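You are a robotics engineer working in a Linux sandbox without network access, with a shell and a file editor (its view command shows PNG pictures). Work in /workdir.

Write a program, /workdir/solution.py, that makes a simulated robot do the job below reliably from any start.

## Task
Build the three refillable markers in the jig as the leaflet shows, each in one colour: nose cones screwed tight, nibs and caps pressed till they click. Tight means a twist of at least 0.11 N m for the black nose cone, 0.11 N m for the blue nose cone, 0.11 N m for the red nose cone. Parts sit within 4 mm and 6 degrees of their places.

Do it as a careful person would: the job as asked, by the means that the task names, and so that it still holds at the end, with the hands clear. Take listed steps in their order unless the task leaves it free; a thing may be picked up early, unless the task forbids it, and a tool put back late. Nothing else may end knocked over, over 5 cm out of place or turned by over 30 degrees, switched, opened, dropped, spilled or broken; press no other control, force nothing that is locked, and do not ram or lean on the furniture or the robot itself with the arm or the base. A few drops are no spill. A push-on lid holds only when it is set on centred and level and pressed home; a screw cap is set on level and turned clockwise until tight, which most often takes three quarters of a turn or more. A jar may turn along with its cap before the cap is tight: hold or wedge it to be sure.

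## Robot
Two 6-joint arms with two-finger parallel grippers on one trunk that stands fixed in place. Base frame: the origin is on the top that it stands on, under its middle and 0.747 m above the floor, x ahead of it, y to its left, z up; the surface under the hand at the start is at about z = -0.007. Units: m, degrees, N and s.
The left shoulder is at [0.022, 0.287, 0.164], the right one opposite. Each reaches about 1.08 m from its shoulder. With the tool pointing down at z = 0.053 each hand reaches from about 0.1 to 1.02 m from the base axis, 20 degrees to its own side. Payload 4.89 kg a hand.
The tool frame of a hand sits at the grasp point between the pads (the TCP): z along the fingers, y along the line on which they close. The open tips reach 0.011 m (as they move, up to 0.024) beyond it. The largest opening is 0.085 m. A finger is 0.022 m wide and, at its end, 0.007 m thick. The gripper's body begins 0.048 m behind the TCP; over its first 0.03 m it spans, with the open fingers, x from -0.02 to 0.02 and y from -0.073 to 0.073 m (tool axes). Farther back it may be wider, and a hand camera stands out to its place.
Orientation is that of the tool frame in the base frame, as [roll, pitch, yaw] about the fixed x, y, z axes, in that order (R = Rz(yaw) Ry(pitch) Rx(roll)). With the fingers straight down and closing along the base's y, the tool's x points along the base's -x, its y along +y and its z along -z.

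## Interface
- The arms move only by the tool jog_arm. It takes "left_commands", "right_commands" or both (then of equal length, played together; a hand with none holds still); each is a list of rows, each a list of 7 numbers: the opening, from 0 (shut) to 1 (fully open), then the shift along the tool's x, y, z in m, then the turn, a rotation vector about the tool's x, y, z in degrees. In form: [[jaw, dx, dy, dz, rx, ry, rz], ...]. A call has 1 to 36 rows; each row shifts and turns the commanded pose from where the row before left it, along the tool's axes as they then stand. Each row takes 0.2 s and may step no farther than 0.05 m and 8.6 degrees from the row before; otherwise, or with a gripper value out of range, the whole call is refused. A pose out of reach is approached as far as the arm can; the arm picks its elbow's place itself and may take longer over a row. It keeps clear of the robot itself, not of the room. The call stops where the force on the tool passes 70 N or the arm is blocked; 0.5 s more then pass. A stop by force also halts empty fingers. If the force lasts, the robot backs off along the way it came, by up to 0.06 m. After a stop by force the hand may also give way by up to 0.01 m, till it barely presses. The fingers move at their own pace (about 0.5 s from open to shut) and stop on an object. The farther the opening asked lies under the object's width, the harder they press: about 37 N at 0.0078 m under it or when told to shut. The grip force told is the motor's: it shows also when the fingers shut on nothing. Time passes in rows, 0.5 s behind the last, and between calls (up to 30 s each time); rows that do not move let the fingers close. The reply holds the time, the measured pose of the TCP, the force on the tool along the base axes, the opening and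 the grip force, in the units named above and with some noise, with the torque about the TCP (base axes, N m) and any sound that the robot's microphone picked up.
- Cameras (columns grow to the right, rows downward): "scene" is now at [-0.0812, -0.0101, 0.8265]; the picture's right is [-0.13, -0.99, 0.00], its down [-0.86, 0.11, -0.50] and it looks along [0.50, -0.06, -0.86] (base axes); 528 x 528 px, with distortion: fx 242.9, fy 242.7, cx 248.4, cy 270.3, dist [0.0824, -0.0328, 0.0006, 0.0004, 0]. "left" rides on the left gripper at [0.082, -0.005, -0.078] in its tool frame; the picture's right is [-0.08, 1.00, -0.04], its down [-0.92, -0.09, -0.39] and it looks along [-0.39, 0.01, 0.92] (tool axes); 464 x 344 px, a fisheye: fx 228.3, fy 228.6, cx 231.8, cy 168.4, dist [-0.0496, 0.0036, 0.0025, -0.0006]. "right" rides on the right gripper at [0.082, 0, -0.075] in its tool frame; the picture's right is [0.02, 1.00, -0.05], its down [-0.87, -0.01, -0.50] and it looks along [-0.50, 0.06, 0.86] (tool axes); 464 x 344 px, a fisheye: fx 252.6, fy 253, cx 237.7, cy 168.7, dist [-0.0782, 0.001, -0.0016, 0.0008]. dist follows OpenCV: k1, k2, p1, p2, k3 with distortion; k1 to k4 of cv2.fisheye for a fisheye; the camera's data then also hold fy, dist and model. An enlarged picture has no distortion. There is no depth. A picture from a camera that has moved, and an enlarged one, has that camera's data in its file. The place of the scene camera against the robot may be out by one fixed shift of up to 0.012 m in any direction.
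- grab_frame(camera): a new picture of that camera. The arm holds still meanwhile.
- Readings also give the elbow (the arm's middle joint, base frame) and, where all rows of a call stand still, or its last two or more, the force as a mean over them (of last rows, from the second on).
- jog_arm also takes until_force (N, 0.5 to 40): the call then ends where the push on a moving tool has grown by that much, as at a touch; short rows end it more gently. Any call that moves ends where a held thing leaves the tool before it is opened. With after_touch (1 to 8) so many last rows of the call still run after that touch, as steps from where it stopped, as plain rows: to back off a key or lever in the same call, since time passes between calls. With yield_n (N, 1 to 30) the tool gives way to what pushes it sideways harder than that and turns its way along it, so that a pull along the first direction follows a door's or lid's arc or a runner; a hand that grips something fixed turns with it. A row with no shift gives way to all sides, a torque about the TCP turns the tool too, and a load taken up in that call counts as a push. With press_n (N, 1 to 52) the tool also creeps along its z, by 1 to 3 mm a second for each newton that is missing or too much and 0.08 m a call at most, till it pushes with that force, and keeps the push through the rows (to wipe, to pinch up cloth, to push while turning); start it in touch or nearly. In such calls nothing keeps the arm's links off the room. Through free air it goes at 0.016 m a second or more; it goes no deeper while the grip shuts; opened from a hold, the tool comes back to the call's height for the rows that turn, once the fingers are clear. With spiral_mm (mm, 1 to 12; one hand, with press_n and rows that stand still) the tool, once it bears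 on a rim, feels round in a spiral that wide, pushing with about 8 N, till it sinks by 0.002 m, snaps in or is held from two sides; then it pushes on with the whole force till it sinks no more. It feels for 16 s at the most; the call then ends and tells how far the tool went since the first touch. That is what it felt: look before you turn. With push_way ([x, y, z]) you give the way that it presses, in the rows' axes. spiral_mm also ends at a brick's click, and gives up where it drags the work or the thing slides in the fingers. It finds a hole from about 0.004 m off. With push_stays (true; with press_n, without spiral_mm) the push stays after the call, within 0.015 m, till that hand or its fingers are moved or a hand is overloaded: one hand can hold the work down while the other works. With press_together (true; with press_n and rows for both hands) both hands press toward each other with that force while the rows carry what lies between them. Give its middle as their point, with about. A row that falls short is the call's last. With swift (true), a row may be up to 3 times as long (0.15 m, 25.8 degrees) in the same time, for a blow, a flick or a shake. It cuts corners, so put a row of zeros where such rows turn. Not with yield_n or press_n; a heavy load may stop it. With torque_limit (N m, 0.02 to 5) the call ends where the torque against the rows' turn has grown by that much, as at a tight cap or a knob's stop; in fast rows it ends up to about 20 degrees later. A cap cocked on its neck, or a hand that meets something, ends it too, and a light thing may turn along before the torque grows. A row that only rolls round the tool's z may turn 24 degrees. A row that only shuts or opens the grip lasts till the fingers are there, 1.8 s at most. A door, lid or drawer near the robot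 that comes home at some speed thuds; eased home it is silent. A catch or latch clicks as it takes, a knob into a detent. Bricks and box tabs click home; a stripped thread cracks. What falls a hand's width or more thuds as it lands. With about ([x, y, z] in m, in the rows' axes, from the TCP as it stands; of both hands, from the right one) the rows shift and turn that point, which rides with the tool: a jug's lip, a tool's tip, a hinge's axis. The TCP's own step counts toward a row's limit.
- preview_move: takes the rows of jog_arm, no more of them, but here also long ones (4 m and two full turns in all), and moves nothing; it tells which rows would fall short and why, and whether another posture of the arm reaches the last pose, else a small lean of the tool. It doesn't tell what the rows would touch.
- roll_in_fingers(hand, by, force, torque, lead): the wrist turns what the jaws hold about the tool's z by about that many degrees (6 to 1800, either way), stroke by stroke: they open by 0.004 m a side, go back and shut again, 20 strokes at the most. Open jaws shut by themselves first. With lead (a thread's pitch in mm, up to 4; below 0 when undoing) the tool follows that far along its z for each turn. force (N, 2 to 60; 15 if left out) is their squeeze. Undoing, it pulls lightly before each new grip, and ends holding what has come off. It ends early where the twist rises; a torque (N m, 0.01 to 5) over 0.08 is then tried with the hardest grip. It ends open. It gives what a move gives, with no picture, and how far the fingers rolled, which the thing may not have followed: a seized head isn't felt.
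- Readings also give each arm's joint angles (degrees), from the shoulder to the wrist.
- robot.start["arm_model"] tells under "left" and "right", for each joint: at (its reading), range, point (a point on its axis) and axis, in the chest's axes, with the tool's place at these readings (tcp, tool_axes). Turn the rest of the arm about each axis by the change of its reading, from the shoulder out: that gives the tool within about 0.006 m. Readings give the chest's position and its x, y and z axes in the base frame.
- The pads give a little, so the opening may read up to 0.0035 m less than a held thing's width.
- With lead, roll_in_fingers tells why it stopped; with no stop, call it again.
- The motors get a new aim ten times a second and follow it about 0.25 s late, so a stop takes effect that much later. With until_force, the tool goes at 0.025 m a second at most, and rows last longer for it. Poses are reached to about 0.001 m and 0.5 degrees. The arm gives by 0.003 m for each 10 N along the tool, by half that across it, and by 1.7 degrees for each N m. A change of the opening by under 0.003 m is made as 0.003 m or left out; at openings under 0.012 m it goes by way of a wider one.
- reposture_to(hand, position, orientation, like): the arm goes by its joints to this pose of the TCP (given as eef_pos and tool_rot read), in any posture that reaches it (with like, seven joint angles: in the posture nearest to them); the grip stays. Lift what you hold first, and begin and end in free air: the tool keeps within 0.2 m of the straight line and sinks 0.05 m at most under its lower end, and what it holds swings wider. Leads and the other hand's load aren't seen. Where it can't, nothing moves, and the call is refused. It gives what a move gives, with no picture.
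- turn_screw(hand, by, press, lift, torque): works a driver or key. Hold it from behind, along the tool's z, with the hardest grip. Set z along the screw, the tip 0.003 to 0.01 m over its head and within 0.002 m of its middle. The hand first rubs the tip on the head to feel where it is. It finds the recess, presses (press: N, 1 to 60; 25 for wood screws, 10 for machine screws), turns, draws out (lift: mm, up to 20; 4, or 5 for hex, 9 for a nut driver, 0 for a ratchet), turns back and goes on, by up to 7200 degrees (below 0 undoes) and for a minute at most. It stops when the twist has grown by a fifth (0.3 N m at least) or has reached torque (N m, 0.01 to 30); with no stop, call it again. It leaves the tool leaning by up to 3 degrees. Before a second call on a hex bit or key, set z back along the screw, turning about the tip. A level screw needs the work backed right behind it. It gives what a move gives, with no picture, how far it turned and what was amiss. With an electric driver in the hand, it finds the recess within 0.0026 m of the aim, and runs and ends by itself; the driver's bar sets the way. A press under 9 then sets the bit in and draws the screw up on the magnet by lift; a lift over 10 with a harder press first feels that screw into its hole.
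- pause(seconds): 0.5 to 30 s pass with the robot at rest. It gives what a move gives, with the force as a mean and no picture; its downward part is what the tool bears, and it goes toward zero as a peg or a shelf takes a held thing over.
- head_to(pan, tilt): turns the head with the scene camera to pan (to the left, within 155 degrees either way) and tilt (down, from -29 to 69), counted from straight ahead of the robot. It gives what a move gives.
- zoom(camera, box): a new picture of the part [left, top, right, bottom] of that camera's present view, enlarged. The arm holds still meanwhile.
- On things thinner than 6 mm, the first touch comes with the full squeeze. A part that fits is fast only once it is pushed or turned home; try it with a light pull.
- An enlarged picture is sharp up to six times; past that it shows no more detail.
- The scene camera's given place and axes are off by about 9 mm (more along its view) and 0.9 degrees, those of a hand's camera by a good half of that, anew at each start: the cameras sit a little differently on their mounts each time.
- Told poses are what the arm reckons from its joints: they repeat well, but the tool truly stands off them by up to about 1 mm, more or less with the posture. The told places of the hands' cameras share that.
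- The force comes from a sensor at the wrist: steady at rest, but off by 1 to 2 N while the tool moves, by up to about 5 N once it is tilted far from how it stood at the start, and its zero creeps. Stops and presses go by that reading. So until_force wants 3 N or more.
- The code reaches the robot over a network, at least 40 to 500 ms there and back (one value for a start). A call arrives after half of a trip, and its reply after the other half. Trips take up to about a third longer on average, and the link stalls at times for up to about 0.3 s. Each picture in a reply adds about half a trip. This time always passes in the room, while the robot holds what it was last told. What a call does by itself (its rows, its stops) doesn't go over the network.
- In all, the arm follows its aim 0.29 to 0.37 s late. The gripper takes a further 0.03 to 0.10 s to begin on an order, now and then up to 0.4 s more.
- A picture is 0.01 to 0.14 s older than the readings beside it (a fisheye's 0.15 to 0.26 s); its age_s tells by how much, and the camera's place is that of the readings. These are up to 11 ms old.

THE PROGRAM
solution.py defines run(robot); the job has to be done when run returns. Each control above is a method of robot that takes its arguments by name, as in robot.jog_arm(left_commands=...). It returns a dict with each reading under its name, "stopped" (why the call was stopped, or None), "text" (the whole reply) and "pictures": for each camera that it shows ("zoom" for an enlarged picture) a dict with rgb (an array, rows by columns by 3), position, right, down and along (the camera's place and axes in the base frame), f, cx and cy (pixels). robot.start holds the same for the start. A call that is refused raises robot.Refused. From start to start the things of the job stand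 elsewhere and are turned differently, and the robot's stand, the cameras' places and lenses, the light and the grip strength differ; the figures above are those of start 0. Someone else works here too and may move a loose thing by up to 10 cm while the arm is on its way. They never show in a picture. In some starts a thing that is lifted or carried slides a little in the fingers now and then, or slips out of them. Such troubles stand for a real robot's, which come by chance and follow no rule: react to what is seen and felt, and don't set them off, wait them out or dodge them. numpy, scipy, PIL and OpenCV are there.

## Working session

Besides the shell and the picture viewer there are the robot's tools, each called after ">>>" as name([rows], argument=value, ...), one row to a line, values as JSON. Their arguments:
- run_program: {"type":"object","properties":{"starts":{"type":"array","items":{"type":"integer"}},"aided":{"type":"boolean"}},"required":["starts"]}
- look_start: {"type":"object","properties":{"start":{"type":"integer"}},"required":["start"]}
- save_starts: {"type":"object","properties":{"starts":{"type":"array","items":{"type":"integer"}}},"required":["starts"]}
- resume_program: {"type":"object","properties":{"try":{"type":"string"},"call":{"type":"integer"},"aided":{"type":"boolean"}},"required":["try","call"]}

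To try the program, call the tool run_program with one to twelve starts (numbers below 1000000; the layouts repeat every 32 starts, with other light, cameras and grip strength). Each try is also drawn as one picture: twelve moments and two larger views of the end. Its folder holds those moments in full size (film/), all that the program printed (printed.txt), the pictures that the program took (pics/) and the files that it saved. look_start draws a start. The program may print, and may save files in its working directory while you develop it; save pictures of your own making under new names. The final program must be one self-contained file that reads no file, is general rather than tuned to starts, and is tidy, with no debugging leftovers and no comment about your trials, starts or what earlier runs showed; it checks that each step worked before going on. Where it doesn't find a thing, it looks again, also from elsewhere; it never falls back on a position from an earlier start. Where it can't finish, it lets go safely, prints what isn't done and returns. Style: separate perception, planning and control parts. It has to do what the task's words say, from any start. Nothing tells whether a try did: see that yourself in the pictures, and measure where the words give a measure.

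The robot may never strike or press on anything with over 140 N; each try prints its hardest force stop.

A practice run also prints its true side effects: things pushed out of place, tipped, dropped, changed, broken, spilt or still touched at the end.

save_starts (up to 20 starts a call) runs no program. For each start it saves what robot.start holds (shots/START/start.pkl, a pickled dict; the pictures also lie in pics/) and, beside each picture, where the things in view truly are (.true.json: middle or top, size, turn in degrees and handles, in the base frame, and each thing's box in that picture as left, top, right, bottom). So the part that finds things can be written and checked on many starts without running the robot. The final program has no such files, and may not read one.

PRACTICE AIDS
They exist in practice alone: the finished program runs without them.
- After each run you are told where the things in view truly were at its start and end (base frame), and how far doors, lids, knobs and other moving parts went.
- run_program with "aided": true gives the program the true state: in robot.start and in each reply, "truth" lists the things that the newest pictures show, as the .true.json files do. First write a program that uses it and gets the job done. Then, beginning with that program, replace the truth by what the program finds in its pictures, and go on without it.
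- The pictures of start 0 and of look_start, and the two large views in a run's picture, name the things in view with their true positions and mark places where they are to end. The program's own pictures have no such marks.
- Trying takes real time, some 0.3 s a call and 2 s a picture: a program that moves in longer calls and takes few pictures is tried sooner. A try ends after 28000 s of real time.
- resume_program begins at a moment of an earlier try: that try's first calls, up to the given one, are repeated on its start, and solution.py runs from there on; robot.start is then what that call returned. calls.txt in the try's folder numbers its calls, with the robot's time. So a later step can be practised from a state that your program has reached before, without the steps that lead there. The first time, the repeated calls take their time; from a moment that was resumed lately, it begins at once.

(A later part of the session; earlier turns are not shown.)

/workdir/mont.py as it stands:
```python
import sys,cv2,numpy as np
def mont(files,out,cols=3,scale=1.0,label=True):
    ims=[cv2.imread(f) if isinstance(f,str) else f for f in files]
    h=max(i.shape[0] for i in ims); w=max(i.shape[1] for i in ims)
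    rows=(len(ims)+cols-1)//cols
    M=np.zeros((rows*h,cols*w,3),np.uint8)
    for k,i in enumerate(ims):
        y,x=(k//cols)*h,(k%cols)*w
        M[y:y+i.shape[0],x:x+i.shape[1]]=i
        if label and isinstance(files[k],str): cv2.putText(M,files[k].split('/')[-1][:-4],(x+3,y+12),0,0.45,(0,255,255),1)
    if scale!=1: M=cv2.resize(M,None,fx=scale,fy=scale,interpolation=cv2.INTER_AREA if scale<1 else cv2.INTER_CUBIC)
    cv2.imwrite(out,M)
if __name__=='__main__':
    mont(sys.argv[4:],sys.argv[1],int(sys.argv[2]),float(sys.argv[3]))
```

```bash
cd /workdir && cat src/b1_pictures.py src/b2_fit.py; cat dev/dbg.py dev/rep.py dev/seg.sh dev/stat.py dev/ed.py
```

```text
# ======================================================================================
# Perception
# ======================================================================================

def frame_of(data):
    axes = np.column_stack([data["right"], data["down"], data["along"]])
    return pose(data["position"], Rotation.from_matrix(axes).as_matrix())


@dataclass(eq=False)
class Picture:
    """An enlarged picture of what is near `focus`. `carrier` is the pose of the hand that carries the camera."""
    rgb: np.ndarray
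    frame: np.ndarray
    f: float
    middle: np.ndarray
    focus: np.ndarray
    carrier: np.ndarray
    blockers: list

    @property
    def place(self):
        return self.frame[:3, 3]

    def corrected(self, fix):
        """The picture with its camera moved by `fix`, a pose in the carrier's frame."""
        return replace(self, frame=self.carrier @ fix @ np.linalg.inv(self.carrier) @ self.frame)

    def project(self, points):
        p = (np.asarray(points) - self.place) @ self.frame[:3, :3]
        return self.middle + self.f * p[..., :2] / np.maximum(p[..., 2:], 1e-3)

    def ray(self, pixels):
        p = (np.asarray(pixels, float) - self.middle) / self.f
        return unit(np.concatenate([p, np.ones_like(p[..., :1])], -1) @ self.frame[:3, :3].T)

    def on_level(self, pixels, height):
        ray = self.ray(pixels)
        return self.place + ray * (height - self.place[2]) / np.minimum(ray[..., 2:], -1e-3)

    def pixel_size(self, point):
        return (point - self.place) @ self.frame[:3, 2] / self.f

    def sample(self, pixels):
        p = np.asarray(pixels, np.float32)
        p = p.reshape(-1, p.shape[-2], 2)
        colours = cv2.remap(self.rgb, p[..., 0], p[..., 1], cv2.INTER_LINEAR, borderMode=cv2.BORDER_REPLICATE)
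        return colours.reshape(np.shape(pixels)[:-1] + (3,))

    def passes(self, solid, point, radius):
        """Whether the solid may hide anything within a radius of a point."""
        return replace(solid, skin=solid.skin + radius).blocks(self.place, point[None])[0]

    def narrowed(self, point, radius):
        return replace(self, blockers=[solid for solid in self.blockers if self.passes(solid, point, radius)])

    def shows(self, points, solids=()):
        """Whether each point is in the picture, and hidden neither by the robot nor by the solids."""
        points = np.asarray(points)
        flat = points.reshape(-1, 3)
        pixels = self.project(flat)
        seen = ((pixels > 2) & (pixels < np.array(self.rgb.shape[1::-1]) - 3)).all(1)
        for solid in itertools.chain(self.blockers, solids):
            seen[seen] = ~solid.blocks(self.place, flat[seen])
        return seen.reshape(points.shape[:-1])


def tint(rgb, colour):
    """How much colours (..., 3) look like the given one; it falls by about 1 across a part's outline."""
    r, g, b = np.moveaxis(rgb + 8, -1, 0)
    if colour == "black":
        greenness = np.clip(np.log(g * g / (r * b)), -0.6, 0.6)  # a shadow on the board stays green
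        return -np.log(np.maximum(np.maximum(r, g), b)) - 1.2 * greenness
    if colour == "yellow":
        return 1.6 * (np.minimum(r, g) - b) / np.maximum(np.maximum(r, g), b)
    own, rest = (r, np.maximum(g, b)) if colour == "red" else (b, np.maximum(r, g))
    return 1.6 * (own - rest) / np.maximum(own, rest)


def disc(diameter):
    return cv2.getStructuringElement(cv2.MORPH_ELLIPSE, (int(diameter) | 1,) * 2)


@lru_cache(maxsize=12)
def colour_masks(picture):
    """For each colour of the markers, the pixels that have it."""
    size = picture.pixel_size(picture.focus)
    tints = {c: tint(picture.rgb, c) for c in ("blue", "red", "yellow")}
    green = picture.rgb[..., 1]
    small = cv2.resize(green, None, fx=size / 0.003, fy=size / 0.003, interpolation=cv2.INTER_AREA)
    ground = cv2.resize(ndimage.percentile_filter(small, 65, size=25), green.shape[::-1])
    masks = {"black": (green < 0.52 * ground) & (np.maximum.reduce(list(tints.values())) < 0.45),
             "blue": tints["blue"] > 0.55, "red": tints["red"] > 0.55}
    return {c: cv2.morphologyEx(m.astype(np.uint8), cv2.MORPH_OPEN, disc(0.002 / size)) for c, m in masks.items()}


def blobs(mask, least):
    """(middle, area, outline) of each patch of at least so many pixels."""
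    for contour in cv2.findContours(mask, cv2.RETR_EXTERNAL, cv2.CHAIN_APPROX_NONE)[0]:
        m = cv2.moments(contour)
        if m["m00"] >= max(least, 1):
            yield np.array([m["m10"], m["m01"]]) / m["m00"], m["m00"], contour[:, 0]


CONTRASTS = np.array([(0.6, 0.6, 0.6), (-1.2, 2.4, -1.2), (1.2, 0, -1.2)]).T  # what sets a grey thing off


def hulls(part, picture):
    """The outline of each convex piece of a part, as points on the part and as pixels."""
    around = turn(part.axis, np.arange(0, 360, 10)) @ axes_about(part.axis)[:, 0]
    heights, radii = part.profile.T
    rings = part.at(heights)[:, None] + radii[:, None, None] * around
    for piece in CONVEX_PIECES.get(part.kind, [slice(None)]):
        points = rings[piece].reshape(-1, 3)
        pixels = picture.project(points)
        order = cv2.convexHull(pixels.astype(np.float32), returnPoints=False)[:, 0]
        yield points[order], pixels[order]


def outline(part, picture):
    """Points on a part's outline, their outward normals in the picture, and whether the part is coloured there."""
    pieces, found = list(hulls(part, picture)), []
    sides = [np.roll(pixels, -1, 0) - pixels for _, pixels in pieces]
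    normals = [unit(side[:, ::-1] * [1, -1]) for side in sides]
    for i, (points, pixels) in enumerate(pieces):
        way = np.r_[0, np.cumsum(norm(sides[i]))]
        at = (np.arange(56) + 0.5) / 56 * way[-1]
        k = np.clip(np.searchsorted(way, at) - 1, 0, len(points) - 1)
        share = (at - way[k]) / np.maximum(way[k + 1] - way[k], 1e-9)
        spread = points[k] + share[:, None] * (np.roll(points, -1, 0) - points)[k]
        outer = np.ones(len(k), bool)
        for j in set(range(len(pieces))) - {i}:
            outer &= np.sum((picture.project(spread)[:, None] - pieces[j][1]) * normals[j], -1).max(1) > 0.5
        found.append((spread[outer], normals[i][k][outer], np.full(outer.sum(), part.kind != "barrel" or i == 0)))
    return [np.concatenate(column) for column in zip(*found)]


def find_edges(part, picture, reach, solids):
    """Seeks the true edge near each visible outline point: the points, normals, offsets (pixels) and strengths."""
    points, normals, coloured = outline(part, picture)
    size = picture.pixel_size(part.centre)
    toward = unit(picture.place - part.centre) * 0.002
    outward = normals @ picture.frame[:3, :2].T * 0.001
    seen = picture.shows(np.stack([points + toward + outward, points + toward - outward]), solids).all(0)
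    points, normals, coloured = points[seen], normals[seen], coloured[seen]
    if not seen.any():
        return points, normals, np.zeros(0), np.zeros(0)
    reach = max(reach / size, 1.0)
    steps = np.arange(-np.ceil(2 * reach) - 3, np.ceil(2 * reach) + 3.1, 0.5)
    colours = picture.sample(picture.project(points)[:, None] + steps[:, None] * normals[:, None])
    fall_of = lambda values: ndimage.gaussian_filter1d(values[:, :-6] - values[:, 6:], 1.0, axis=1)
    fall = fall_of(tint(colours, part.colour))
    fall[~coloured] = norm(fall_of(np.log(colours[~coloured] + 8) @ CONTRASTS))
    steps, rows = steps[3:-3], np.arange(len(points))
    peaks = (fall >= np.roll(fall, 1, 1)) & (fall >= np.roll(fall, -1, 1))
    merit = np.clip(fall, 0, 0.6) * peaks * np.exp(-0.5 * (steps / reach) ** 2)
    k = merit[:, 1:-1].argmax(1) + 1
    before, peak, after = fall[rows, k - 1], fall[rows, k], fall[rows, k + 1]
    offsets = steps[k] + 0.25 * np.clip((after - before) / np.maximum(2 * peak - before - after, 1e-6), -1, 1)
    return points, normals, offsets, np.clip((peak - 0.05) / 0.33, 0, 1) * peaks[rows, k]


def freedom(shift, degrees, axes=np.eye(3)):
    """How far a thing may be from where it is expected: along and about each of the axes."""
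    return np.block([[axes * shift, np.zeros((3, 3))], [np.zeros((3, 3)), axes * np.radians(degrees)]])


@dataclass
class Fit:
    """`motion` takes the parts to where the pictures show them; `match` is the share of outline found there."""
    motion: np.ndarray
    match: float
    count: int


def fit_outlines(parts, pictures, free, reach=0.003, solids=()):
    """Moves the parts, as one body, onto their edges in the pictures, trusting the last picture most."""
    about = np.mean([part.centre for part in parts], 0)
    span = max(norm(part.centre - about) + part.length / 2 + part.radius for part in parts)
    solids = [solid for solid in solids if any(picture.passes(solid, about, span + 0.01) for picture in pictures)]
    pictures = [picture.narrowed(about, span + 0.01) for picture in pictures]
    z = np.zeros(6 + 3 * len(pictures))  # the motion, then each picture's own shift and the swelling of its edges
    for width in [*np.geomspace(reach, 0.0005, 7), 0.0005, 0.0004]:
        motion = nudge(free @ z[:6], about)
        moved = [part.moved(motion) for part in parts]
        rows, misses, strengths, sizes = [], [], [], []
        for part in moved:
            hiding = [*solids, *solids_of(other for other in moved if other is not part)]
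            for i, picture in enumerate(pictures):
                own = slice(6 + 3 * i, 9 + 3 * i)
                points, normals, offsets, strength = find_edges(part, picture, width, hiding)
                size = picture.pixel_size(part.centre)
                slope = np.sum(normals * (picture.project(points) - picture.middle), 1) / picture.f
                across = np.column_stack([normals, -slope]) @ picture.frame[:3, :3].T
                across *= (size / picture.pixel_size(points))[:, None]
                row = np.zeros((len(points), len(z)))
                row[:, :6] = np.hstack([across, np.cross(points - apply(motion, about), across)]) @ free
                row[:, own] = np.column_stack([normals * (0.00005 if picture is pictures[-1] else 0.0002 + size),
                                               np.full(len(points), 0.00005 + 0.5 * size)])
                rows.append(row)
                misses.append(offsets * size - row[:, own] @ z[own])
                strengths.append(strength)
                sizes.append(np.full(len(points), size))
        rows, misses, strengths, sizes = (np.concatenate(v) for v in (rows, misses, strengths, sizes))
        if len(rows) < 12:
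            return Fit(np.eye(4), 0.0, len(rows))
        step, noise = np.zeros(len(z)), 0.0001 + 0.6 * sizes
        for _ in range(3):
            weights = strengths / (noise ** 2 + width ** 2 / 4 + (misses - rows @ step) ** 2)
            step = np.linalg.solve((rows.T * weights) @ rows + np.eye(len(z)), (rows.T * weights) @ misses - z)
        z += step
    match = np.mean(strengths * np.exp(-0.5 * ((misses - rows @ step) / (noise + 0.0001)) ** 2))
    return Fit(nudge(free @ z[:6], about), match, len(rows))


def find_dots(picture, level):
    """The jig's three colour dots, in a row, as seen at the given height; None if they don't show."""
    spots = []
    for colour, mask in colour_masks(picture).items():
        spots.append([])
        for middle, _, contour in blobs(mask, 12):
            dot = Part("dot", colour, 1.0, picture.on_level(middle, level), UP)
            radii = norm(picture.on_level(contour, level) - dot.foot)
            if 0.55 < radii.mean() / dot.radius < 1.25 and radii.std() < 0.2 * radii.mean():
                spots[-1].append(replace(dot, scale=radii.mean() / dot.radius))
    rows = [row for three in itertools.product(*spots) for row in itertools.permutations(three)
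            if 0.78 < norm(row[2].foot - row[0].foot) / (2 * Jig.PITCH) < 1.2]
    bend = lambda row: norm(row[0].foot + row[2].foot - 2 * row[1].foot)
    if not rows or min(map(bend, rows)) > 0.008:
        return None
    free = freedom((0.003, 0.003, 0), 0)
    return [dot.moved(fit_outlines([dot], [picture], free, 0.0015).motion) for dot in min(rows, key=bend)]


def sighting(picture, dots, fix):
    return picture.corrected(np.linalg.inv(fix)), {dot.colour: picture.project(dot.foot) for dot in dots}


def calibrate(sightings, jig, doubt, camera_place):
    """From sightings of the dots, (uncorrected picture, {colour: pixel}), finds the camera's fix and the jig.

    `doubt` is how far the given jig may be off. The arm's own error in each posture is solved for as well.
    """
    def unpack(z):
        fix = nudge(z[:6] * np.repeat([0.007, 0.012], 3), camera_place)
        motion = nudge(np.r_[z[6:9], 0, 0, 3 * z[9]] * doubt, jig.frame[:3, 3])
        return fix, replace(jig.moved(motion), scale=jig.scale + 3 * doubt * z[10])

    def misses(z):
        fix, moved = unpack(z)
        found = [z]
        for (picture, pixels), slip in zip(sightings, 0.0003 * z[11:].reshape(-1, 3)):
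            picture = picture.corrected(fix)
            found += [(picture.project(dot.foot + slip) - pixels[dot.colour]) / 0.2 for dot in moved.dots]
        return np.concatenate(found)

    z = least_squares(misses, np.zeros(11 + 3 * len(sightings)), method="lm").x
    return unpack(z)


# ---- debugging wrapper
import pickle,time,builtins,sys,traceback,os
np.set_printoptions(precision=4,suppress=True,linewidth=250)
_LOG=open('log.txt','a',buffering=1); _G=dict(t=0,n=0,truth={},depth=0,recs=[],np=0)
_KN={'barrel':'barrel','cartridge':'ink cartridge','cone':'nose cone','nib':'felt nib','cap':'broad cap'}
def L(*a): builtins.print('%6.1f #%d'%(_G['t'],_G['n']),' '*_G['depth'],*a,file=_LOG)
def print(*a): builtins.print('%.0f'%_G['t'],*[str(x)[:110] for x in a]); L('PRINT',*a)
def _tr(p):
    t=_G['truth'].get(p.colour+' '+_KN.get(p.kind,''))
    return '' if t is None else 'err%s tilt%s'%(((p.centre-t['centre'])*1000).round(1),t.get('tilt'))
def _s(x):
    if isinstance(x,Part): return '<%s %s ax%s %s>'%(x.name,x.centre,x.axis.round(2),_tr(x))
    if isinstance(x,Arm): return x.hand
    if isinstance(x,Grasp): return '<G c%.1f m%.1f w%.0f %s>'%(x.cost,(x.opening-x.width)*500,x.width*1000,'MOVE' if x.lay_at is not None else '')
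    if isinstance(x,Picture): return 'pic%s'%_ID.get(id(x.rgb))
    if isinstance(x,np.ndarray): return str(x[:3,3]) if x.shape==(4,4) else (str(x) if x.size<7 else 'arr')
    if isinstance(x,(list,tuple)): return '['+' '.join(_s(y) for y in x[:4])+']'
    if isinstance(x,float): return '%.4g'%x
    return str(x) if isinstance(x,(str,int,bool,np.bool_,type(None))) else '.'
_ID={}
class _Spy:
    def __init__(s,r): s.r=r; s.start=r.start; s.Refused=r.Refused
    def __getattr__(s,n):
        def f(**k):
            x=getattr(s.r,n)(**k); _G['n']+=1; _G['t']=x.get('time_s',_G['t'])
            if n=='zoom': _G['truth']={t['name']:t for t in x.get('truth',[])}; _G['raw']=x['pictures']['zoom']['rgb']
            if n=='jog_arm':
                h='left' if 'left_commands' in k else 'right'; o={a:b for a,b in k.items() if 'commands' not in a and a!='push_way'}
                ex=[y[:130] for y in x['text'].split('\n') if not y.startswith(('left_','right_','time_s','chest','head')) and 'joints allow' not in y]
                L('    jog',h[0],len(k[h+'_commands']),o or '',x[h+'_eef_pos'],x[h+'_joint angles'][6],'F',x[h+'_ft_force'],'M',x[h+'_ft_torque'][2],'w',x[h+'_gripper_width'],x[h+'_finger_force'],*ex)
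            x.pop('truth',None); return x
        return f
def _wrap(o,n,enter=True):
    f=getattr(o,n)
    def g(*a,**k):
        if enter: L('>',n,*[_s(x) for x in a[1:]])
        _G['depth']+=1; t=time.process_time()
        try: r=f(*a,**k)
        except Exception as e: _G['depth']-=1; L('!',n,repr(e)[:150]); raise
        _G['depth']-=1
        if r is not None or not enter: L('<',n,_s(r),'cpu%.1f'%(time.process_time()-t))
        return r
    setattr(o,n,g)
for _n in 'add reach lift insert let_go lay_down take_back press screw make_room'.split(): _wrap(Builder,_n)
for _n in 'survey jig_is_in_place calibrate_hand look_over inspect confirm see_held see_target see_marker'.split(): _wrap(Scout,_n)
_enl=Camera.enlarge
def _enlarge(s,carrier,point,radius,blockers):
    p=_enl(s,carrier,point,radius,blockers); _G['np']+=1; _ID[id(p.rgb)]=_G['np']; b=_G['b']
    fr=sys._getframe(1); names=[]
    while fr: names.append(fr.f_code.co_name); fr=fr.f_back
    tag=next((n for n in names if n in('inspect','confirm','see_held','see_target','see_marker','look_over','calibrate_hand','find_jig')),'?')
    pickle.dump(dict(n=_G['np'],call=_G['n'],tag=tag,cam=s.name,rgb=cv2.imencode('.png',_G['raw'])[1],frame=p.frame,f=p.f,middle=p.middle,carrier=carrier,truth=_G['truth'],point=point,state=_state(b)),_PK); _PK.flush()
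    L('    pic',_G['np'],tag,s.name,'d%.2f el%.0f'%(norm(p.place-point),90-angle_between(p.place-point,UP))); return p
Camera.enlarge=_enlarge; _PK=open('pics.pkl','wb')
def _state(b):
    P=lambda p:None if p is None else (p.kind,p.colour,p.scale,p.foot,p.axis); n=b.bench; S=lambda l:[vars(x) for x in l]
    return dict(arms={h:(a.tool,a.width,P(a.held),a.camera.fix,a.camera.told_mount,a.opening) for h,a in b.cell.arms.items()},jig=n.jig and vars(n.jig),board=n.board and vars(n.board),leaflet=S(n.leaflet),cloths=S(n.cloths),
      loose=[P(p) for p in n.loose.values()],heights={c:dict(h) for c,h in n.heights.items()},axes=dict(n.axes),done=set(b.done),job=_G.get('job'))
_add=Builder.add
def _add2(s,kind,colour): _G['job']=(kind,colour); pickle.dump(dict(tag='add',call=_G['n'],state=_state(s)),_PK); return _add(s,kind,colour)
Builder.add=_add2
def _spy_fn(n,fmt,callers):
    f=globals()[n]
    def g(*a,**k):
        r=f(*a,**k)
        if sys._getframe(1).f_code.co_name in callers: L('  ',n,fmt(r,*a))
        return r
    globals()[n]=g
_spy_fn('locate',lambda r,*a:_s(r),('inspect',)); _spy_fn('fit_held',lambda r,*a:_s(r)+' was '+_tr(a[0]),('see_held',))
_spy_fn('fit_outlines',lambda r,*a:'%.2f n%d %s %s'%(r.match,r.count,((apply(r.motion,a[0][-1].top)-a[0][-1].top)*1000).round(1),_s(a[0][-1].moved(r.motion))),('confirm','see_marker','see_target'))
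_spy_fn('best_set',lambda r,*a:' '.join('%s %.2f %s'%(p.name,next(s for s,q in a[0] if q is p),p.centre.round(3)) for p in r),('survey',))
_spy_fn('find_leaflet',lambda r,*a:_s(r),('place_leaflet',))
_init=Builder.__init__
def _init2(s,r): _init(s,r); _G['b']=s
Builder.__init__=_init2; _run=run
def run(robot):
    pickle.dump({k:v for k,v in robot.start.items()},open('start.pkl','wb')); T0=time.time()
    try: _run(_Spy(robot))
    except Exception: L(traceback.format_exc()); builtins.print(traceback.format_exc()[-700:])
    L('END real %.0f cpu %.0f'%(time.time()-T0,time.process_time()))
exec(open('/workdir/dev/lib.py').read())
def recs(d):
    f=open(d+'/pics.pkl','rb'); R=[]
    while 1:
        try: r=pickle.load(f)
        except Exception: break
        r['dir']=d; R.append(r)
    return R
_ST={}
class _Rob:
    Refused=KeyError
    def __init__(s,d): s.start=_ST.get(d) or _ST.setdefault(d,pickle.load(open(d+'/start.pkl','rb')))
def restore(r):
    b=Builder(_Rob(r['dir'])); s=r['state']; n=b.bench; P=lambda x:x and Part(*x)
    for h,(tool,w,held,fix,mount,op) in s['arms'].items():
        a=b.cell.arms[h]; a.readings.update({h+'_eef_pos':tool[:3,3],h+'_tool_rot':Rotation.from_matrix(tool[:3,:3]).as_euler('xyz',degrees=True),h+'_gripper_width':w,h+'_finger_force':37*bool(held)}); a.held=P(held); a.camera.fix=fix; a.opening=op
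    n.jig=s['jig'] and Jig(**s['jig']); n.board=s['board'] and Board(**s['board']); n.leaflet=[Solid(**x) for x in s['leaflet']]; n.cloths=[Solid(**x) for x in s['cloths']]
    n.loose={p.name:p for p in map(P,s['loose'])}; n.heights={c:dict(h) for c,h in s['heights'].items()} if 'heights' in s else {c:{x[0]:n.height_of(P(x)) for x in m} for c,m in s['markers'].items()}; n.axes=dict(s.get('axes',n.axes)); n.unseen=[]
    return b
def picture(r,b=None):
    b=b or restore(r); raw=cv2.imdecode(r['rgb'],1)
    return Picture(cv2.GaussianBlur(raw.astype(np.float32),(0,0),0.7),r['frame'],r['f'],r['middle'],r['point'],r['carrier'],b.cell.blockers())
def sheet(ims,out,cols=6,size=260):
    T=[]
    for im,t in ims:
        im=cv2.resize(im,(size,size),interpolation=cv2.INTER_AREA)
        for i,l in enumerate(t.split('\n')): cv2.putText(im,l,(2,12+13*i),0,0.42,(0,0,0),3); cv2.putText(im,l,(2,12+13*i),0,0.42,(0,255,255),1)
        T.append(im)
    while len(T)%cols: T.append(T[0]*0)
    cv2.imwrite(out,np.vstack([np.hstack(T[i:i+cols]) for i in range(0,len(T),cols)]))
def lab(r): return r['dir'].split('start')[1]+':%d'%r['n']
def allrecs(pat): return [r for d in sorted(glob.glob('/workdir/runs/'+pat+'_*')) for r in recs(d)]
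#!/bin/bash
# seg.sh RUN START FROM TO [grep -v pattern]
sed -E 's/ +/ /g; s/stopped in row ([0-9]+) \((left|right) hand\): /STOP\1 /; s/the force on the tool changed.*/force/; s/the torque grew.*/torque/; s/(until_|_limit|press_n)//g' /workdir/runs/$1_start$2/log.txt | awk -v a=$3 -v b=$4 '{n=substr($2,2)+0; if(n>=a && n<=b) {$1=""; print}}' | grep -Ev "${5:-xxxx}" | tr -d "'," | sed -E 's/([ \[-])0\./\1./g; s/ cpu[0-9.]+//' | cut -c1-${W:-200}
import sys,re,glob,numpy as np
S={}
for d in sorted(sum((glob.glob('/workdir/runs/%s_*'%p) for p in sys.argv[1:]),[])):
    L=open(d+'/log.txt').read().split('\n'); ctx=''; s=d.split('start')[1]
    for l in L:
        m=re.search(r'> (inspect|confirm|see_held|see_target|see_marker)',l)
        if m: ctx=m[1]
        m=re.search(r'#(\d+) +(locate|assess|fit_held|fit_outlines) \[?([-\d.e]+).*?<(\w+) (\w+) .*?ax\[(.*?)\] (err\[(.*?)\])?',l)
        if m: S.setdefault((ctx,m[2],m[5]),[]).append((float(m[3]),np.linalg.norm(np.array(m[8].split(),float)) if m[8] else 0,s+'#'+m[1]))
for k in sorted(S):
    v=sorted(x for x in S[k] if x[1]<8); bad=sorted((x for x in S[k] if x[1]>=8),reverse=True); e=sorted(v,key=lambda x:-x[1])
    if v: print(*k,len(v),'med %.2f low'%v[len(v)//2][0],*['%.2f(%s)'%(x[0],x[2]) for x in v[:2]],'| err med %.1f'%e[len(e)//2][1],*['%.1f(%s)'%(x[1],x[2]) for x in e[:2]],'| far',*['%.2f(%s)'%(x[0],x[2]) for x in bad[:2]])
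def sub(f,*pairs):
    s=open(f).read()
    for a,b in zip(pairs[::2],pairs[1::2]):
        assert a in s,(f,a); s=s.replace(a,b)
    open(f,'w').write(s)
def cut(f,a,b,new):
    s=open(f).read(); i=s.index(a); j=s.index(b,i+1) if b else len(s); open(f,'w').write(s[:i]+new+s[j:])
```

```bash
cd /workdir && ls runs | tail -15; cat /tmp/t14.py /tmp/t13.py; cat dev/lib.py; dev/seg.sh 031 3 110 126
```

```text
030_start2
030_start27
030_start5
031_start1
031_start10
031_start11
031_start13
031_start19
031_start22
031_start3
031_start4
031_start6
031_start7
031_start8
031_start9
exec(open('/workdir/dev/rep.py').read())
for s in (1,10,19):
    R=recs('/workdir/runs/031_start%d'%s); r=[r for r in R if r['tag']=='add' and r['state']['job']==('nib','black')][-1]; b=restore(r); part=b.bench.loose['black nib']
    for h,a in b.cell.arms.items():
        sp=b.cell.space(a,[part.name]); G=any_grasps(part)
        fg=np.array([replace(sp,opening=g.opening).finger_gap(g.tool)[0] for g in G]); ok=[g for g,f in zip(G,fg) if f>-0.0005]
        bg=[replace(sp,opening=g.opening).body_gap(a.model.posture(g.tool))[0] for g in ok]
        print(s,h,len(G),'best finger gap',fg.max().round(4),'ok',len(ok),'body',np.sort(bg)[-3:],'ranked',len(ranked(sp,G,a.posture)))
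exec(open('/workdir/dev/rep.py').read())
ims=[]
for s in (1,10,19):
    R=recs('/workdir/runs/031_start%d'%s); S=[r for r in R if r['tag']=='inspect' and r['state']['job']==('nib','black')][-2:]
    for r in S:
        b=restore(r); p=picture(r,b); im=bgr(p); part=b.bench.loose['black nib']; draw(im,p,part); wire(im,p,b.bench.board.bounds()[1],(0,0,255)); ims.append((im,lab(r)))
    print(s,part.centre,part.axis,b.bench.board.beyond_edge(np.array([part.foot,part.top]))-part.radius)
for d in sorted(glob.glob('/workdir/runs/031_*')):
  for r in recs(d):
    if r['tag']=='see_held':
        b=restore(r); a=b.cell.arms[r['cam']]; h=a.held.moved(a.tool); t=r['truth'].get(h.colour+' '+KN[h.kind]); p=picture(r,b); sc,q=fit_held(h,p,a.tool,b.bench.hiders())
        if t is None or max(norm(h.centre-t['centre']),norm(q.centre-t['centre']))>0.002 or abs(t['tilt']-q.lean)>2 or sc<0.5:
            if t: print(lab(r),'#%d'%r['call'],h.name,'true shift(tool)',((t['centre']-h.centre)@a.tool[:3,:3]*1000).round(1),'world',((t['centre']-h.centre)*1000).round(1),'tilt',t['tilt'],'fit %.2f'%sc,((q.centre-h.centre)@a.tool[:3,:3]*1000).round(1),round(q.lean,1))
            ims.append((draw(draw(bgr(p),p,h,(0,0,255)),p,q),lab(r)))
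sheet(ims,'v/a.png',6,260)
import glob,sys,pickle,json,time,os
sys.path.insert(0,'/workdir')
for _f in sorted(glob.glob('/workdir/src/*.py')): exec(compile(open(_f).read(),_f,'exec'))
from mont import mont
np.set_printoptions(precision=4,suppress=True,linewidth=200)
def pic_of(l,blockers=None):
    d=l['pic']; car={'scene':np.eye(4),'left':l['L'],'right':l['R']}[l['cam']]
    bl=blockers if blockers is not None else ([] if l['cam']=='scene' else [x for x in hand_solids(car,l.get('w',0.085)) if x.name!='camera'])
    return Picture(cv2.GaussianBlur(d['rgb'].astype(np.float32),(0,0),0.7),frame_of(d),d['f'],np.array([d['cx'],d['cy']]),l['aim'],car,bl)
def bgr(p,g=0.7): return (255*(np.clip(p.rgb[:,:,::-1],0,255)/255)**g).astype(np.uint8).copy()
def draw(im,p,part,col=(0,255,0),solids=()):
    pts=outline(part,p)[0]; ok=p.shows(pts+unit(p.place-part.centre)*0.002,solids)
    for u,o in zip(p.project(pts),ok): cv2.circle(im,tuple(int(round(x*16)) for x in np.clip(u,-1e4,1e4)),12,col if o else (255,0,255),-1,cv2.LINE_AA,4)
    return im
KN={'barrel':'barrel','cartridge':'ink cartridge','cone':'nose cone','nib':'felt nib','cap':'broad cap'}
def load(d,sub=None):
    D=pickle.load(open(d+'/log.pkl','rb')); L=D['log']; o=dict(name=d,log=L,start=D['start'],truth={},jigs={},fix={},sg={})
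    for l in L: o['truth'].update(l['truth'])
    dots=find_dots(pic_of(L[0]),0.04); j0=Jig.under([x.foot for x in dots],[x.colour for x in dots]); o['j0']=j0
    for h in HANDS:
        S=[]
        for l in L:
            if l['tag']=='jig' and l['cam']==h:
                p=pic_of(l); x=find_dots(p,0.04); S.append((p,{y.colour:p.project(y.foot) for y in x}) if x else None)
        o['sg'][h]=S; o['fix'][h],o['jigs'][h]=calibrate([s for s in S if s],j0,0.02,np.array([0.08,0,-0.077]))
    o['jig']=o['jigs']['right']; p=pic_of(L[0])
    o['fix']['scene']=calibrate([(p,{y.colour:p.project(y.foot) for y in dots})],o['jig'],1e-5,p.place)[0]
    for l in L: l['p']=pic_of(l).corrected(o['fix'][l['cam']])
    return o
RUNS=sorted(glob.glob('/workdir/runs/02[78]_*'),key=lambda x:int(x.split('start')[1]))
def ortho(p,F,xr,yr,res,grid=0.01,g=0.7):
    xs=np.arange(xr[0],xr[1],res); ys=np.arange(yr[0],yr[1],res)
    P=F[:3,3]+xs[None,:,None]*F[:3,0]+ys[:,None,None]*F[:3,1]; u=p.project(P)
    im=(255*(p.sample(u)[:,:,::-1]/255)**g).astype(np.uint8).copy(); im[(u<0).any(-1)|(u>p.rgb.shape[0]).any(-1)]=0
    if grid:
        ov=im.copy()
        for ax,r in enumerate((xr,yr)):
            for k in np.arange(np.ceil(r[0]/grid),r[1]/grid):
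                c=int(round((k*grid-r[0])/res)); a,b=((c,0),(c,9999)) if ax==0 else ((0,c),(9999,c))
                cv2.line(ov,a,b,(0,255,255) if k%5==0 else (0,160,0),1)
                if k%5==0:
                    for q in (im,ov): cv2.putText(q,'%d'%round(k*grid*1000),(c+2,10) if ax==0 else (2,c-2),0,0.4,(0,255,255))
        im=cv2.addWeighted(im,0.75,ov,0.25,0)
    return im
def wire(im,p,s,col=(0,255,0)):
    C=np.array(list(itertools.product((-1,1),repeat=3))); P=s.centre+(C*s.half)@s.axes.T
    for i in range(8):
        for j in range(i):
            if np.abs(C[i]-C[j]).sum()==2:
                Q=np.linspace(P[i],P[j],20); Q=Q[(Q-p.place)@p.frame[:3,2]>0.03]
                if len(Q)>1: cv2.polylines(im,[(np.clip(p.project(Q),-1e4,1e4)*16).astype(np.int32)],False,col,1,cv2.LINE_AA,4)
    return im
def world(o):
    j=o['jig']; B=o['board']=Board(j.frame,j.scale); s=o['start']; lf=o['truth']['refillable marker leaflet']
    o['LF']=pose([*lf['centre'][:2],lf['foot_top_z'][0]],turn(UP,lf['yaw']+90))
    A={h:ArmModel(s['arm_model'][h],np.array(s['chest position'])) for h in HANDS}; o['arms']=A
    o['solids']=j.solids()+B.racks()+leaflet_solids(o['LF'])+POST+sum((a.foot_solids() for a in A.values()),[])
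    for l in o['log']:
        bl=[]
        for h,T in (('left',l['L']),('right',l['R'])): bl+=A[h].link_solids(T)+[x for x in hand_solids(T,l.get('w',0.085)) if x.name!='camera' or h!=l['cam']]
        l['p'].blockers=bl
    return o
 #110 jog l 4 [.2781 .2991 .0756] -2.9 F [.1 .3 -.4] M .04 w .0248 25.4
 #110 > insert left
 #111 jog l 28 [.3496 .0635 .1269] 22.7 F [-.6 -.4 -1.8] M .03 w .0248 25.8
 #111 > see_target left black
 #112 pic 40 see_target left d0.11 el25
 #112 fit_outlines .99 n91 [-. -.3 .2] <black dot [.3371 .061 .0469] ax[. . 1.] >
 #112 < see_target [-. -.0003 . ]
 #112 > see_held left
 #113 pic 41 see_held left d0.13 el-8
 #113 fit_held [.8117 <black barrel [.3655 .0605 .111 ] ax[ . -. 1.] err[ 1.5 -.5 . ] tilt0>] was err[ 1.5 -.4 .5] tilt0
 #113 < see_held .000605
 #114 jog l 4 [.3496 .0635 .1233] 22.7 F [-.3 -.9 -1.4] M .08 w .0248 26.0
 #115 jog l 2 [.3504 .0624 .1176] 23.5 F [-.4 -.9 -1.3] M .09 w .0248 25.7
 #116 jog l 2 [.3493 .0626 .1164] 22.5 F [-.4 -1.2 -1.2] M .11 w .0248 25.5
 #117 jog l 2 [.3495 .0637 .1164] 23.0 F [-.7 -.7 -1.6] M .06 w .0248 25.8
 #118 jog l 19 {force: 4} [.3502 .0635 .1099] 22.9 F [-.7 -.9 -1.4] M .08 w .0248 26.0 STOP8 force
 #119 jog l 5 {: 10 spiral_mm: 4} [.3498 .0634 .0781] 22.8 F [-1.1 5.6 8.4] M .13 w .0248 25.6 the left tool went since the first touch: [-.0007 -.0003 -.0003]
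 #120 jog l 5 {force: 4} [.3499 .0631 .0782] 23.0 F [1.3 2.8 .0] M .08 w .0248 26.0 STOP3 force
 #120 > let_go left .03579
 #121 jog l 2 [.3499 .0631 .0782] 23.0 F [-.4 -.8 -1.3] M .06 w .036 .1
 #122 jog l 7 [.3509 .0622 .1442] 22.8 F [-.4 -.9 -1.8] M .07 w .036 .1
 #122 < let_go <black barrel [.366 .0604 .0624] ax[-.01 -.01 1. ] err[ 2. -.6 -48.6] tilt0>
 #122 < insert False
 #122 > see_marker black
 #123 jog l 8 [.3301 .0647 .1646] 18.7 F [.4 -.7 -.6] M .02 w .0848 .0
 #124 pic 42 see_marker left d0.17 el30
 #125 jog l 12 [.3442 .0316 .1643] 95.1 F [-1.3 .3 -.8] M -.12 w .0848 .0
 #126 pic 43 see_marker left d0.17 el30
 #126 fit_outlines .54 n138 [-1.4 1. -2.1] <black barrel [.3643 .0615 .0604] ax[. . 1.] err[ .3 .5 -1.6] tilt0>
 #126 < see_marker True
 #126 > add cartridge red
 #126 > inspect <red cartridge [.4151 .2965 .0625] ax[-. . 1.] err[.1 1.5 .5] tilt0>
```

```bash
cd /workdir && for s in 1 3 4 6 7 8 9 10 11 13 19 22; do echo "== $s"; grep -E "> add|spiral|< see_target|< see_held|PRINT" runs/031_start$s/log.txt | sed -E 's/ +/ /g' | awk '/> add/{printf "\n%s %s %s", $2,$5,$6} /see_target/{printf " T%s %s %s",$5,$6,$7} /see_held/{printf " H%s",$5} /spiral/{i=index($0," w "); printf " SPIRAL %s %s",$2, substr($0,i+14,120)} /PRINT/{printf " !!"}' | grep -E "SPIRAL|!!" | cut -c1-230; done
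```

```text
== 1
#534 nib black !!
#538 nib black !!
#557 nib black !!
#562 nib black !!
#566 nib black !!
#586 nib black !!
#591 nib black !!
#631 cap blue T[ 0.0003 0.0001 H0.002523 !!
== 3
#96 barrel black T[-0. -0.0003 0. H0.000605 SPIRAL #119  the left tool went since the first touch: [-0.0007, -0.0003, -0.0003]
#126 cartridge red T[ 0.0003 -0.0012 H0.0005423 SPIRAL #147  the left tool went since the first touch: [0.0001, 0.0013, -0.0005] !!
#512 nib blue T[ 0.0001 -0.0001 H0.005727 SPIRAL #534  the right tool went since the first touch: [0.0011, -0.0007, -0.0006] !!
#697 cap black T[-0.0003 0.0013 -0. H0.000544 !!
== 4
#94 barrel black T[0.0006 0.0001 0. H0.0006813 SPIRAL #115  the right tool went since the first touch: [0.0002, 0.0003, -0.0292] stopped in row 5 (right hand): it sank and bears a
#685 cap black T[ 0. 0.0004 H0.0005665 !!
== 6
#203 cartridge black T[-0.0009 0.0021 -0. H0.0004402 SPIRAL #225 the left tool went since the first touch: [-0.0007, -0.0034, -0.0052] stopped in row 5 (left hand): it sank and bears ag
#679 cap black T[ 0.0005 -0.0003 H0.0003167 !!
== 7
#44 barrel red T[-0.0005 0.0006 0. H0.0007751 SPIRAL #61  the left tool went since the first touch: [-0.0009, -0.0012, -0.0303] stopped in row 5 (left hand): it sank and bears a
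#68 barrel blue T[-0.0006 0.0007 0. H0.0005459 SPIRAL #89  the left tool went since the first touch: [-0.0002, -0.0014, -0.0307] stopped in row 5 (left hand): it sank and bears a
#96 barrel black T[-0.0009 0.0011 0. H0.009684 SPIRAL #137  the right tool went since the first touch: [-0.0023, -0.0013, -0.0325] stopped in row 5 (right hand): it sank and bears
#681 cap black T[-0.001 0.0015 0. H0.0006714 !!
== 8
#89 barrel black T[-0.0006 -0.0004 -0. H0.005488 SPIRAL #110  the right tool went since the first touch: [-0.0015, -0.0012, -0.0327] stopped in row 5 (right hand): it sank and bears
#649 cap red !!
#726 cap red T[ 0.0003 -0.0001 H0.0002919 !!
== 9
#687 cap black T[ 0.0003 -0.0002 H0.0004153 !!
== 10
#95 barrel black T[ 0.0001 -0.0004 H0.004028 SPIRAL #115  the left tool went since the first touch: [-0.002, 0.0005, -0.033] stopped in row 5 (left hand): it sank and bears agai
#527 nib black !!
#531 nib black !!
#551 nib black !!
#556 nib black !!
#560 nib black !!
#580 nib black !!
#585 nib black !!
#636 cap blue T[ 0.0006 0.0005 H0.0003315 !!
== 11
#97 barrel black T[-0. -0.0002 0. H0.0003392 SPIRAL #117  the left tool went since the first touch: [0.0016, 0.0004, 0.0002] stopped in row 5 (left hand): it sank and bears agai
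#159 cartridge blue T[-0.0013 -0.0018 -0. H0.0001805 SPIRAL #178  the left tool went since the first touch: [0.0006, 0.0009, -0.0005] !!
#259 cone red !!
#744 cap black T[-0.0001 0.0003 -0. !!
#765 cap black T[-0.0002 0.0005 -0. H0.0004969 !!
== 13
#102 barrel black T[ 0.0004 0. H9.392e-05 SPIRAL #119  the left tool went since the first touch: [-0.0023, 0.0027, -0.0001]
#596 nib red !!
#654 nib black T[ 0.0001 -0.0001 !!
#710 nib black T[ 0.0001 -0.0001 H0.002903 SPIRAL #728  the right tool went since the first touch: [-0.0007, 0.0028, -0.0066] stopped in row 5 (right hand): it sank and bears 
#804 cap black T[ 0. 0.0002 H0.0002724 !!
== 19
#74 barrel blue T[-0.0005 -0. 0. H0.0001713 SPIRAL #91  the right tool went since the first touch: [-0.0028, 0.0008, -0.0004]
#461 nib red !!
#497 nib black !!
#551 nib black !!
#574 nib black !!
#578 nib black !!
#582 nib black !!
#602 nib black !!
#606 nib black !!
#643 cap blue T[-0.0001 0.0001 -0. H0.0003484 !!
== 22
#396 cone black T[ 0. 0.0006 H0.0008002 SPIRAL #417  the right tool went since the first touch: [0.0018, 0.0015, -0.0052]
#640 cap black !!
#653 cap black T[ 0.0003 0.0001 H0.0003156 SPIRAL #674  the right tool went since the first touch: [0.0006, 0.0005, 0.0] !!
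#697 cap black T[-0.0002 0.0005 -0. H0.000312 !!
```

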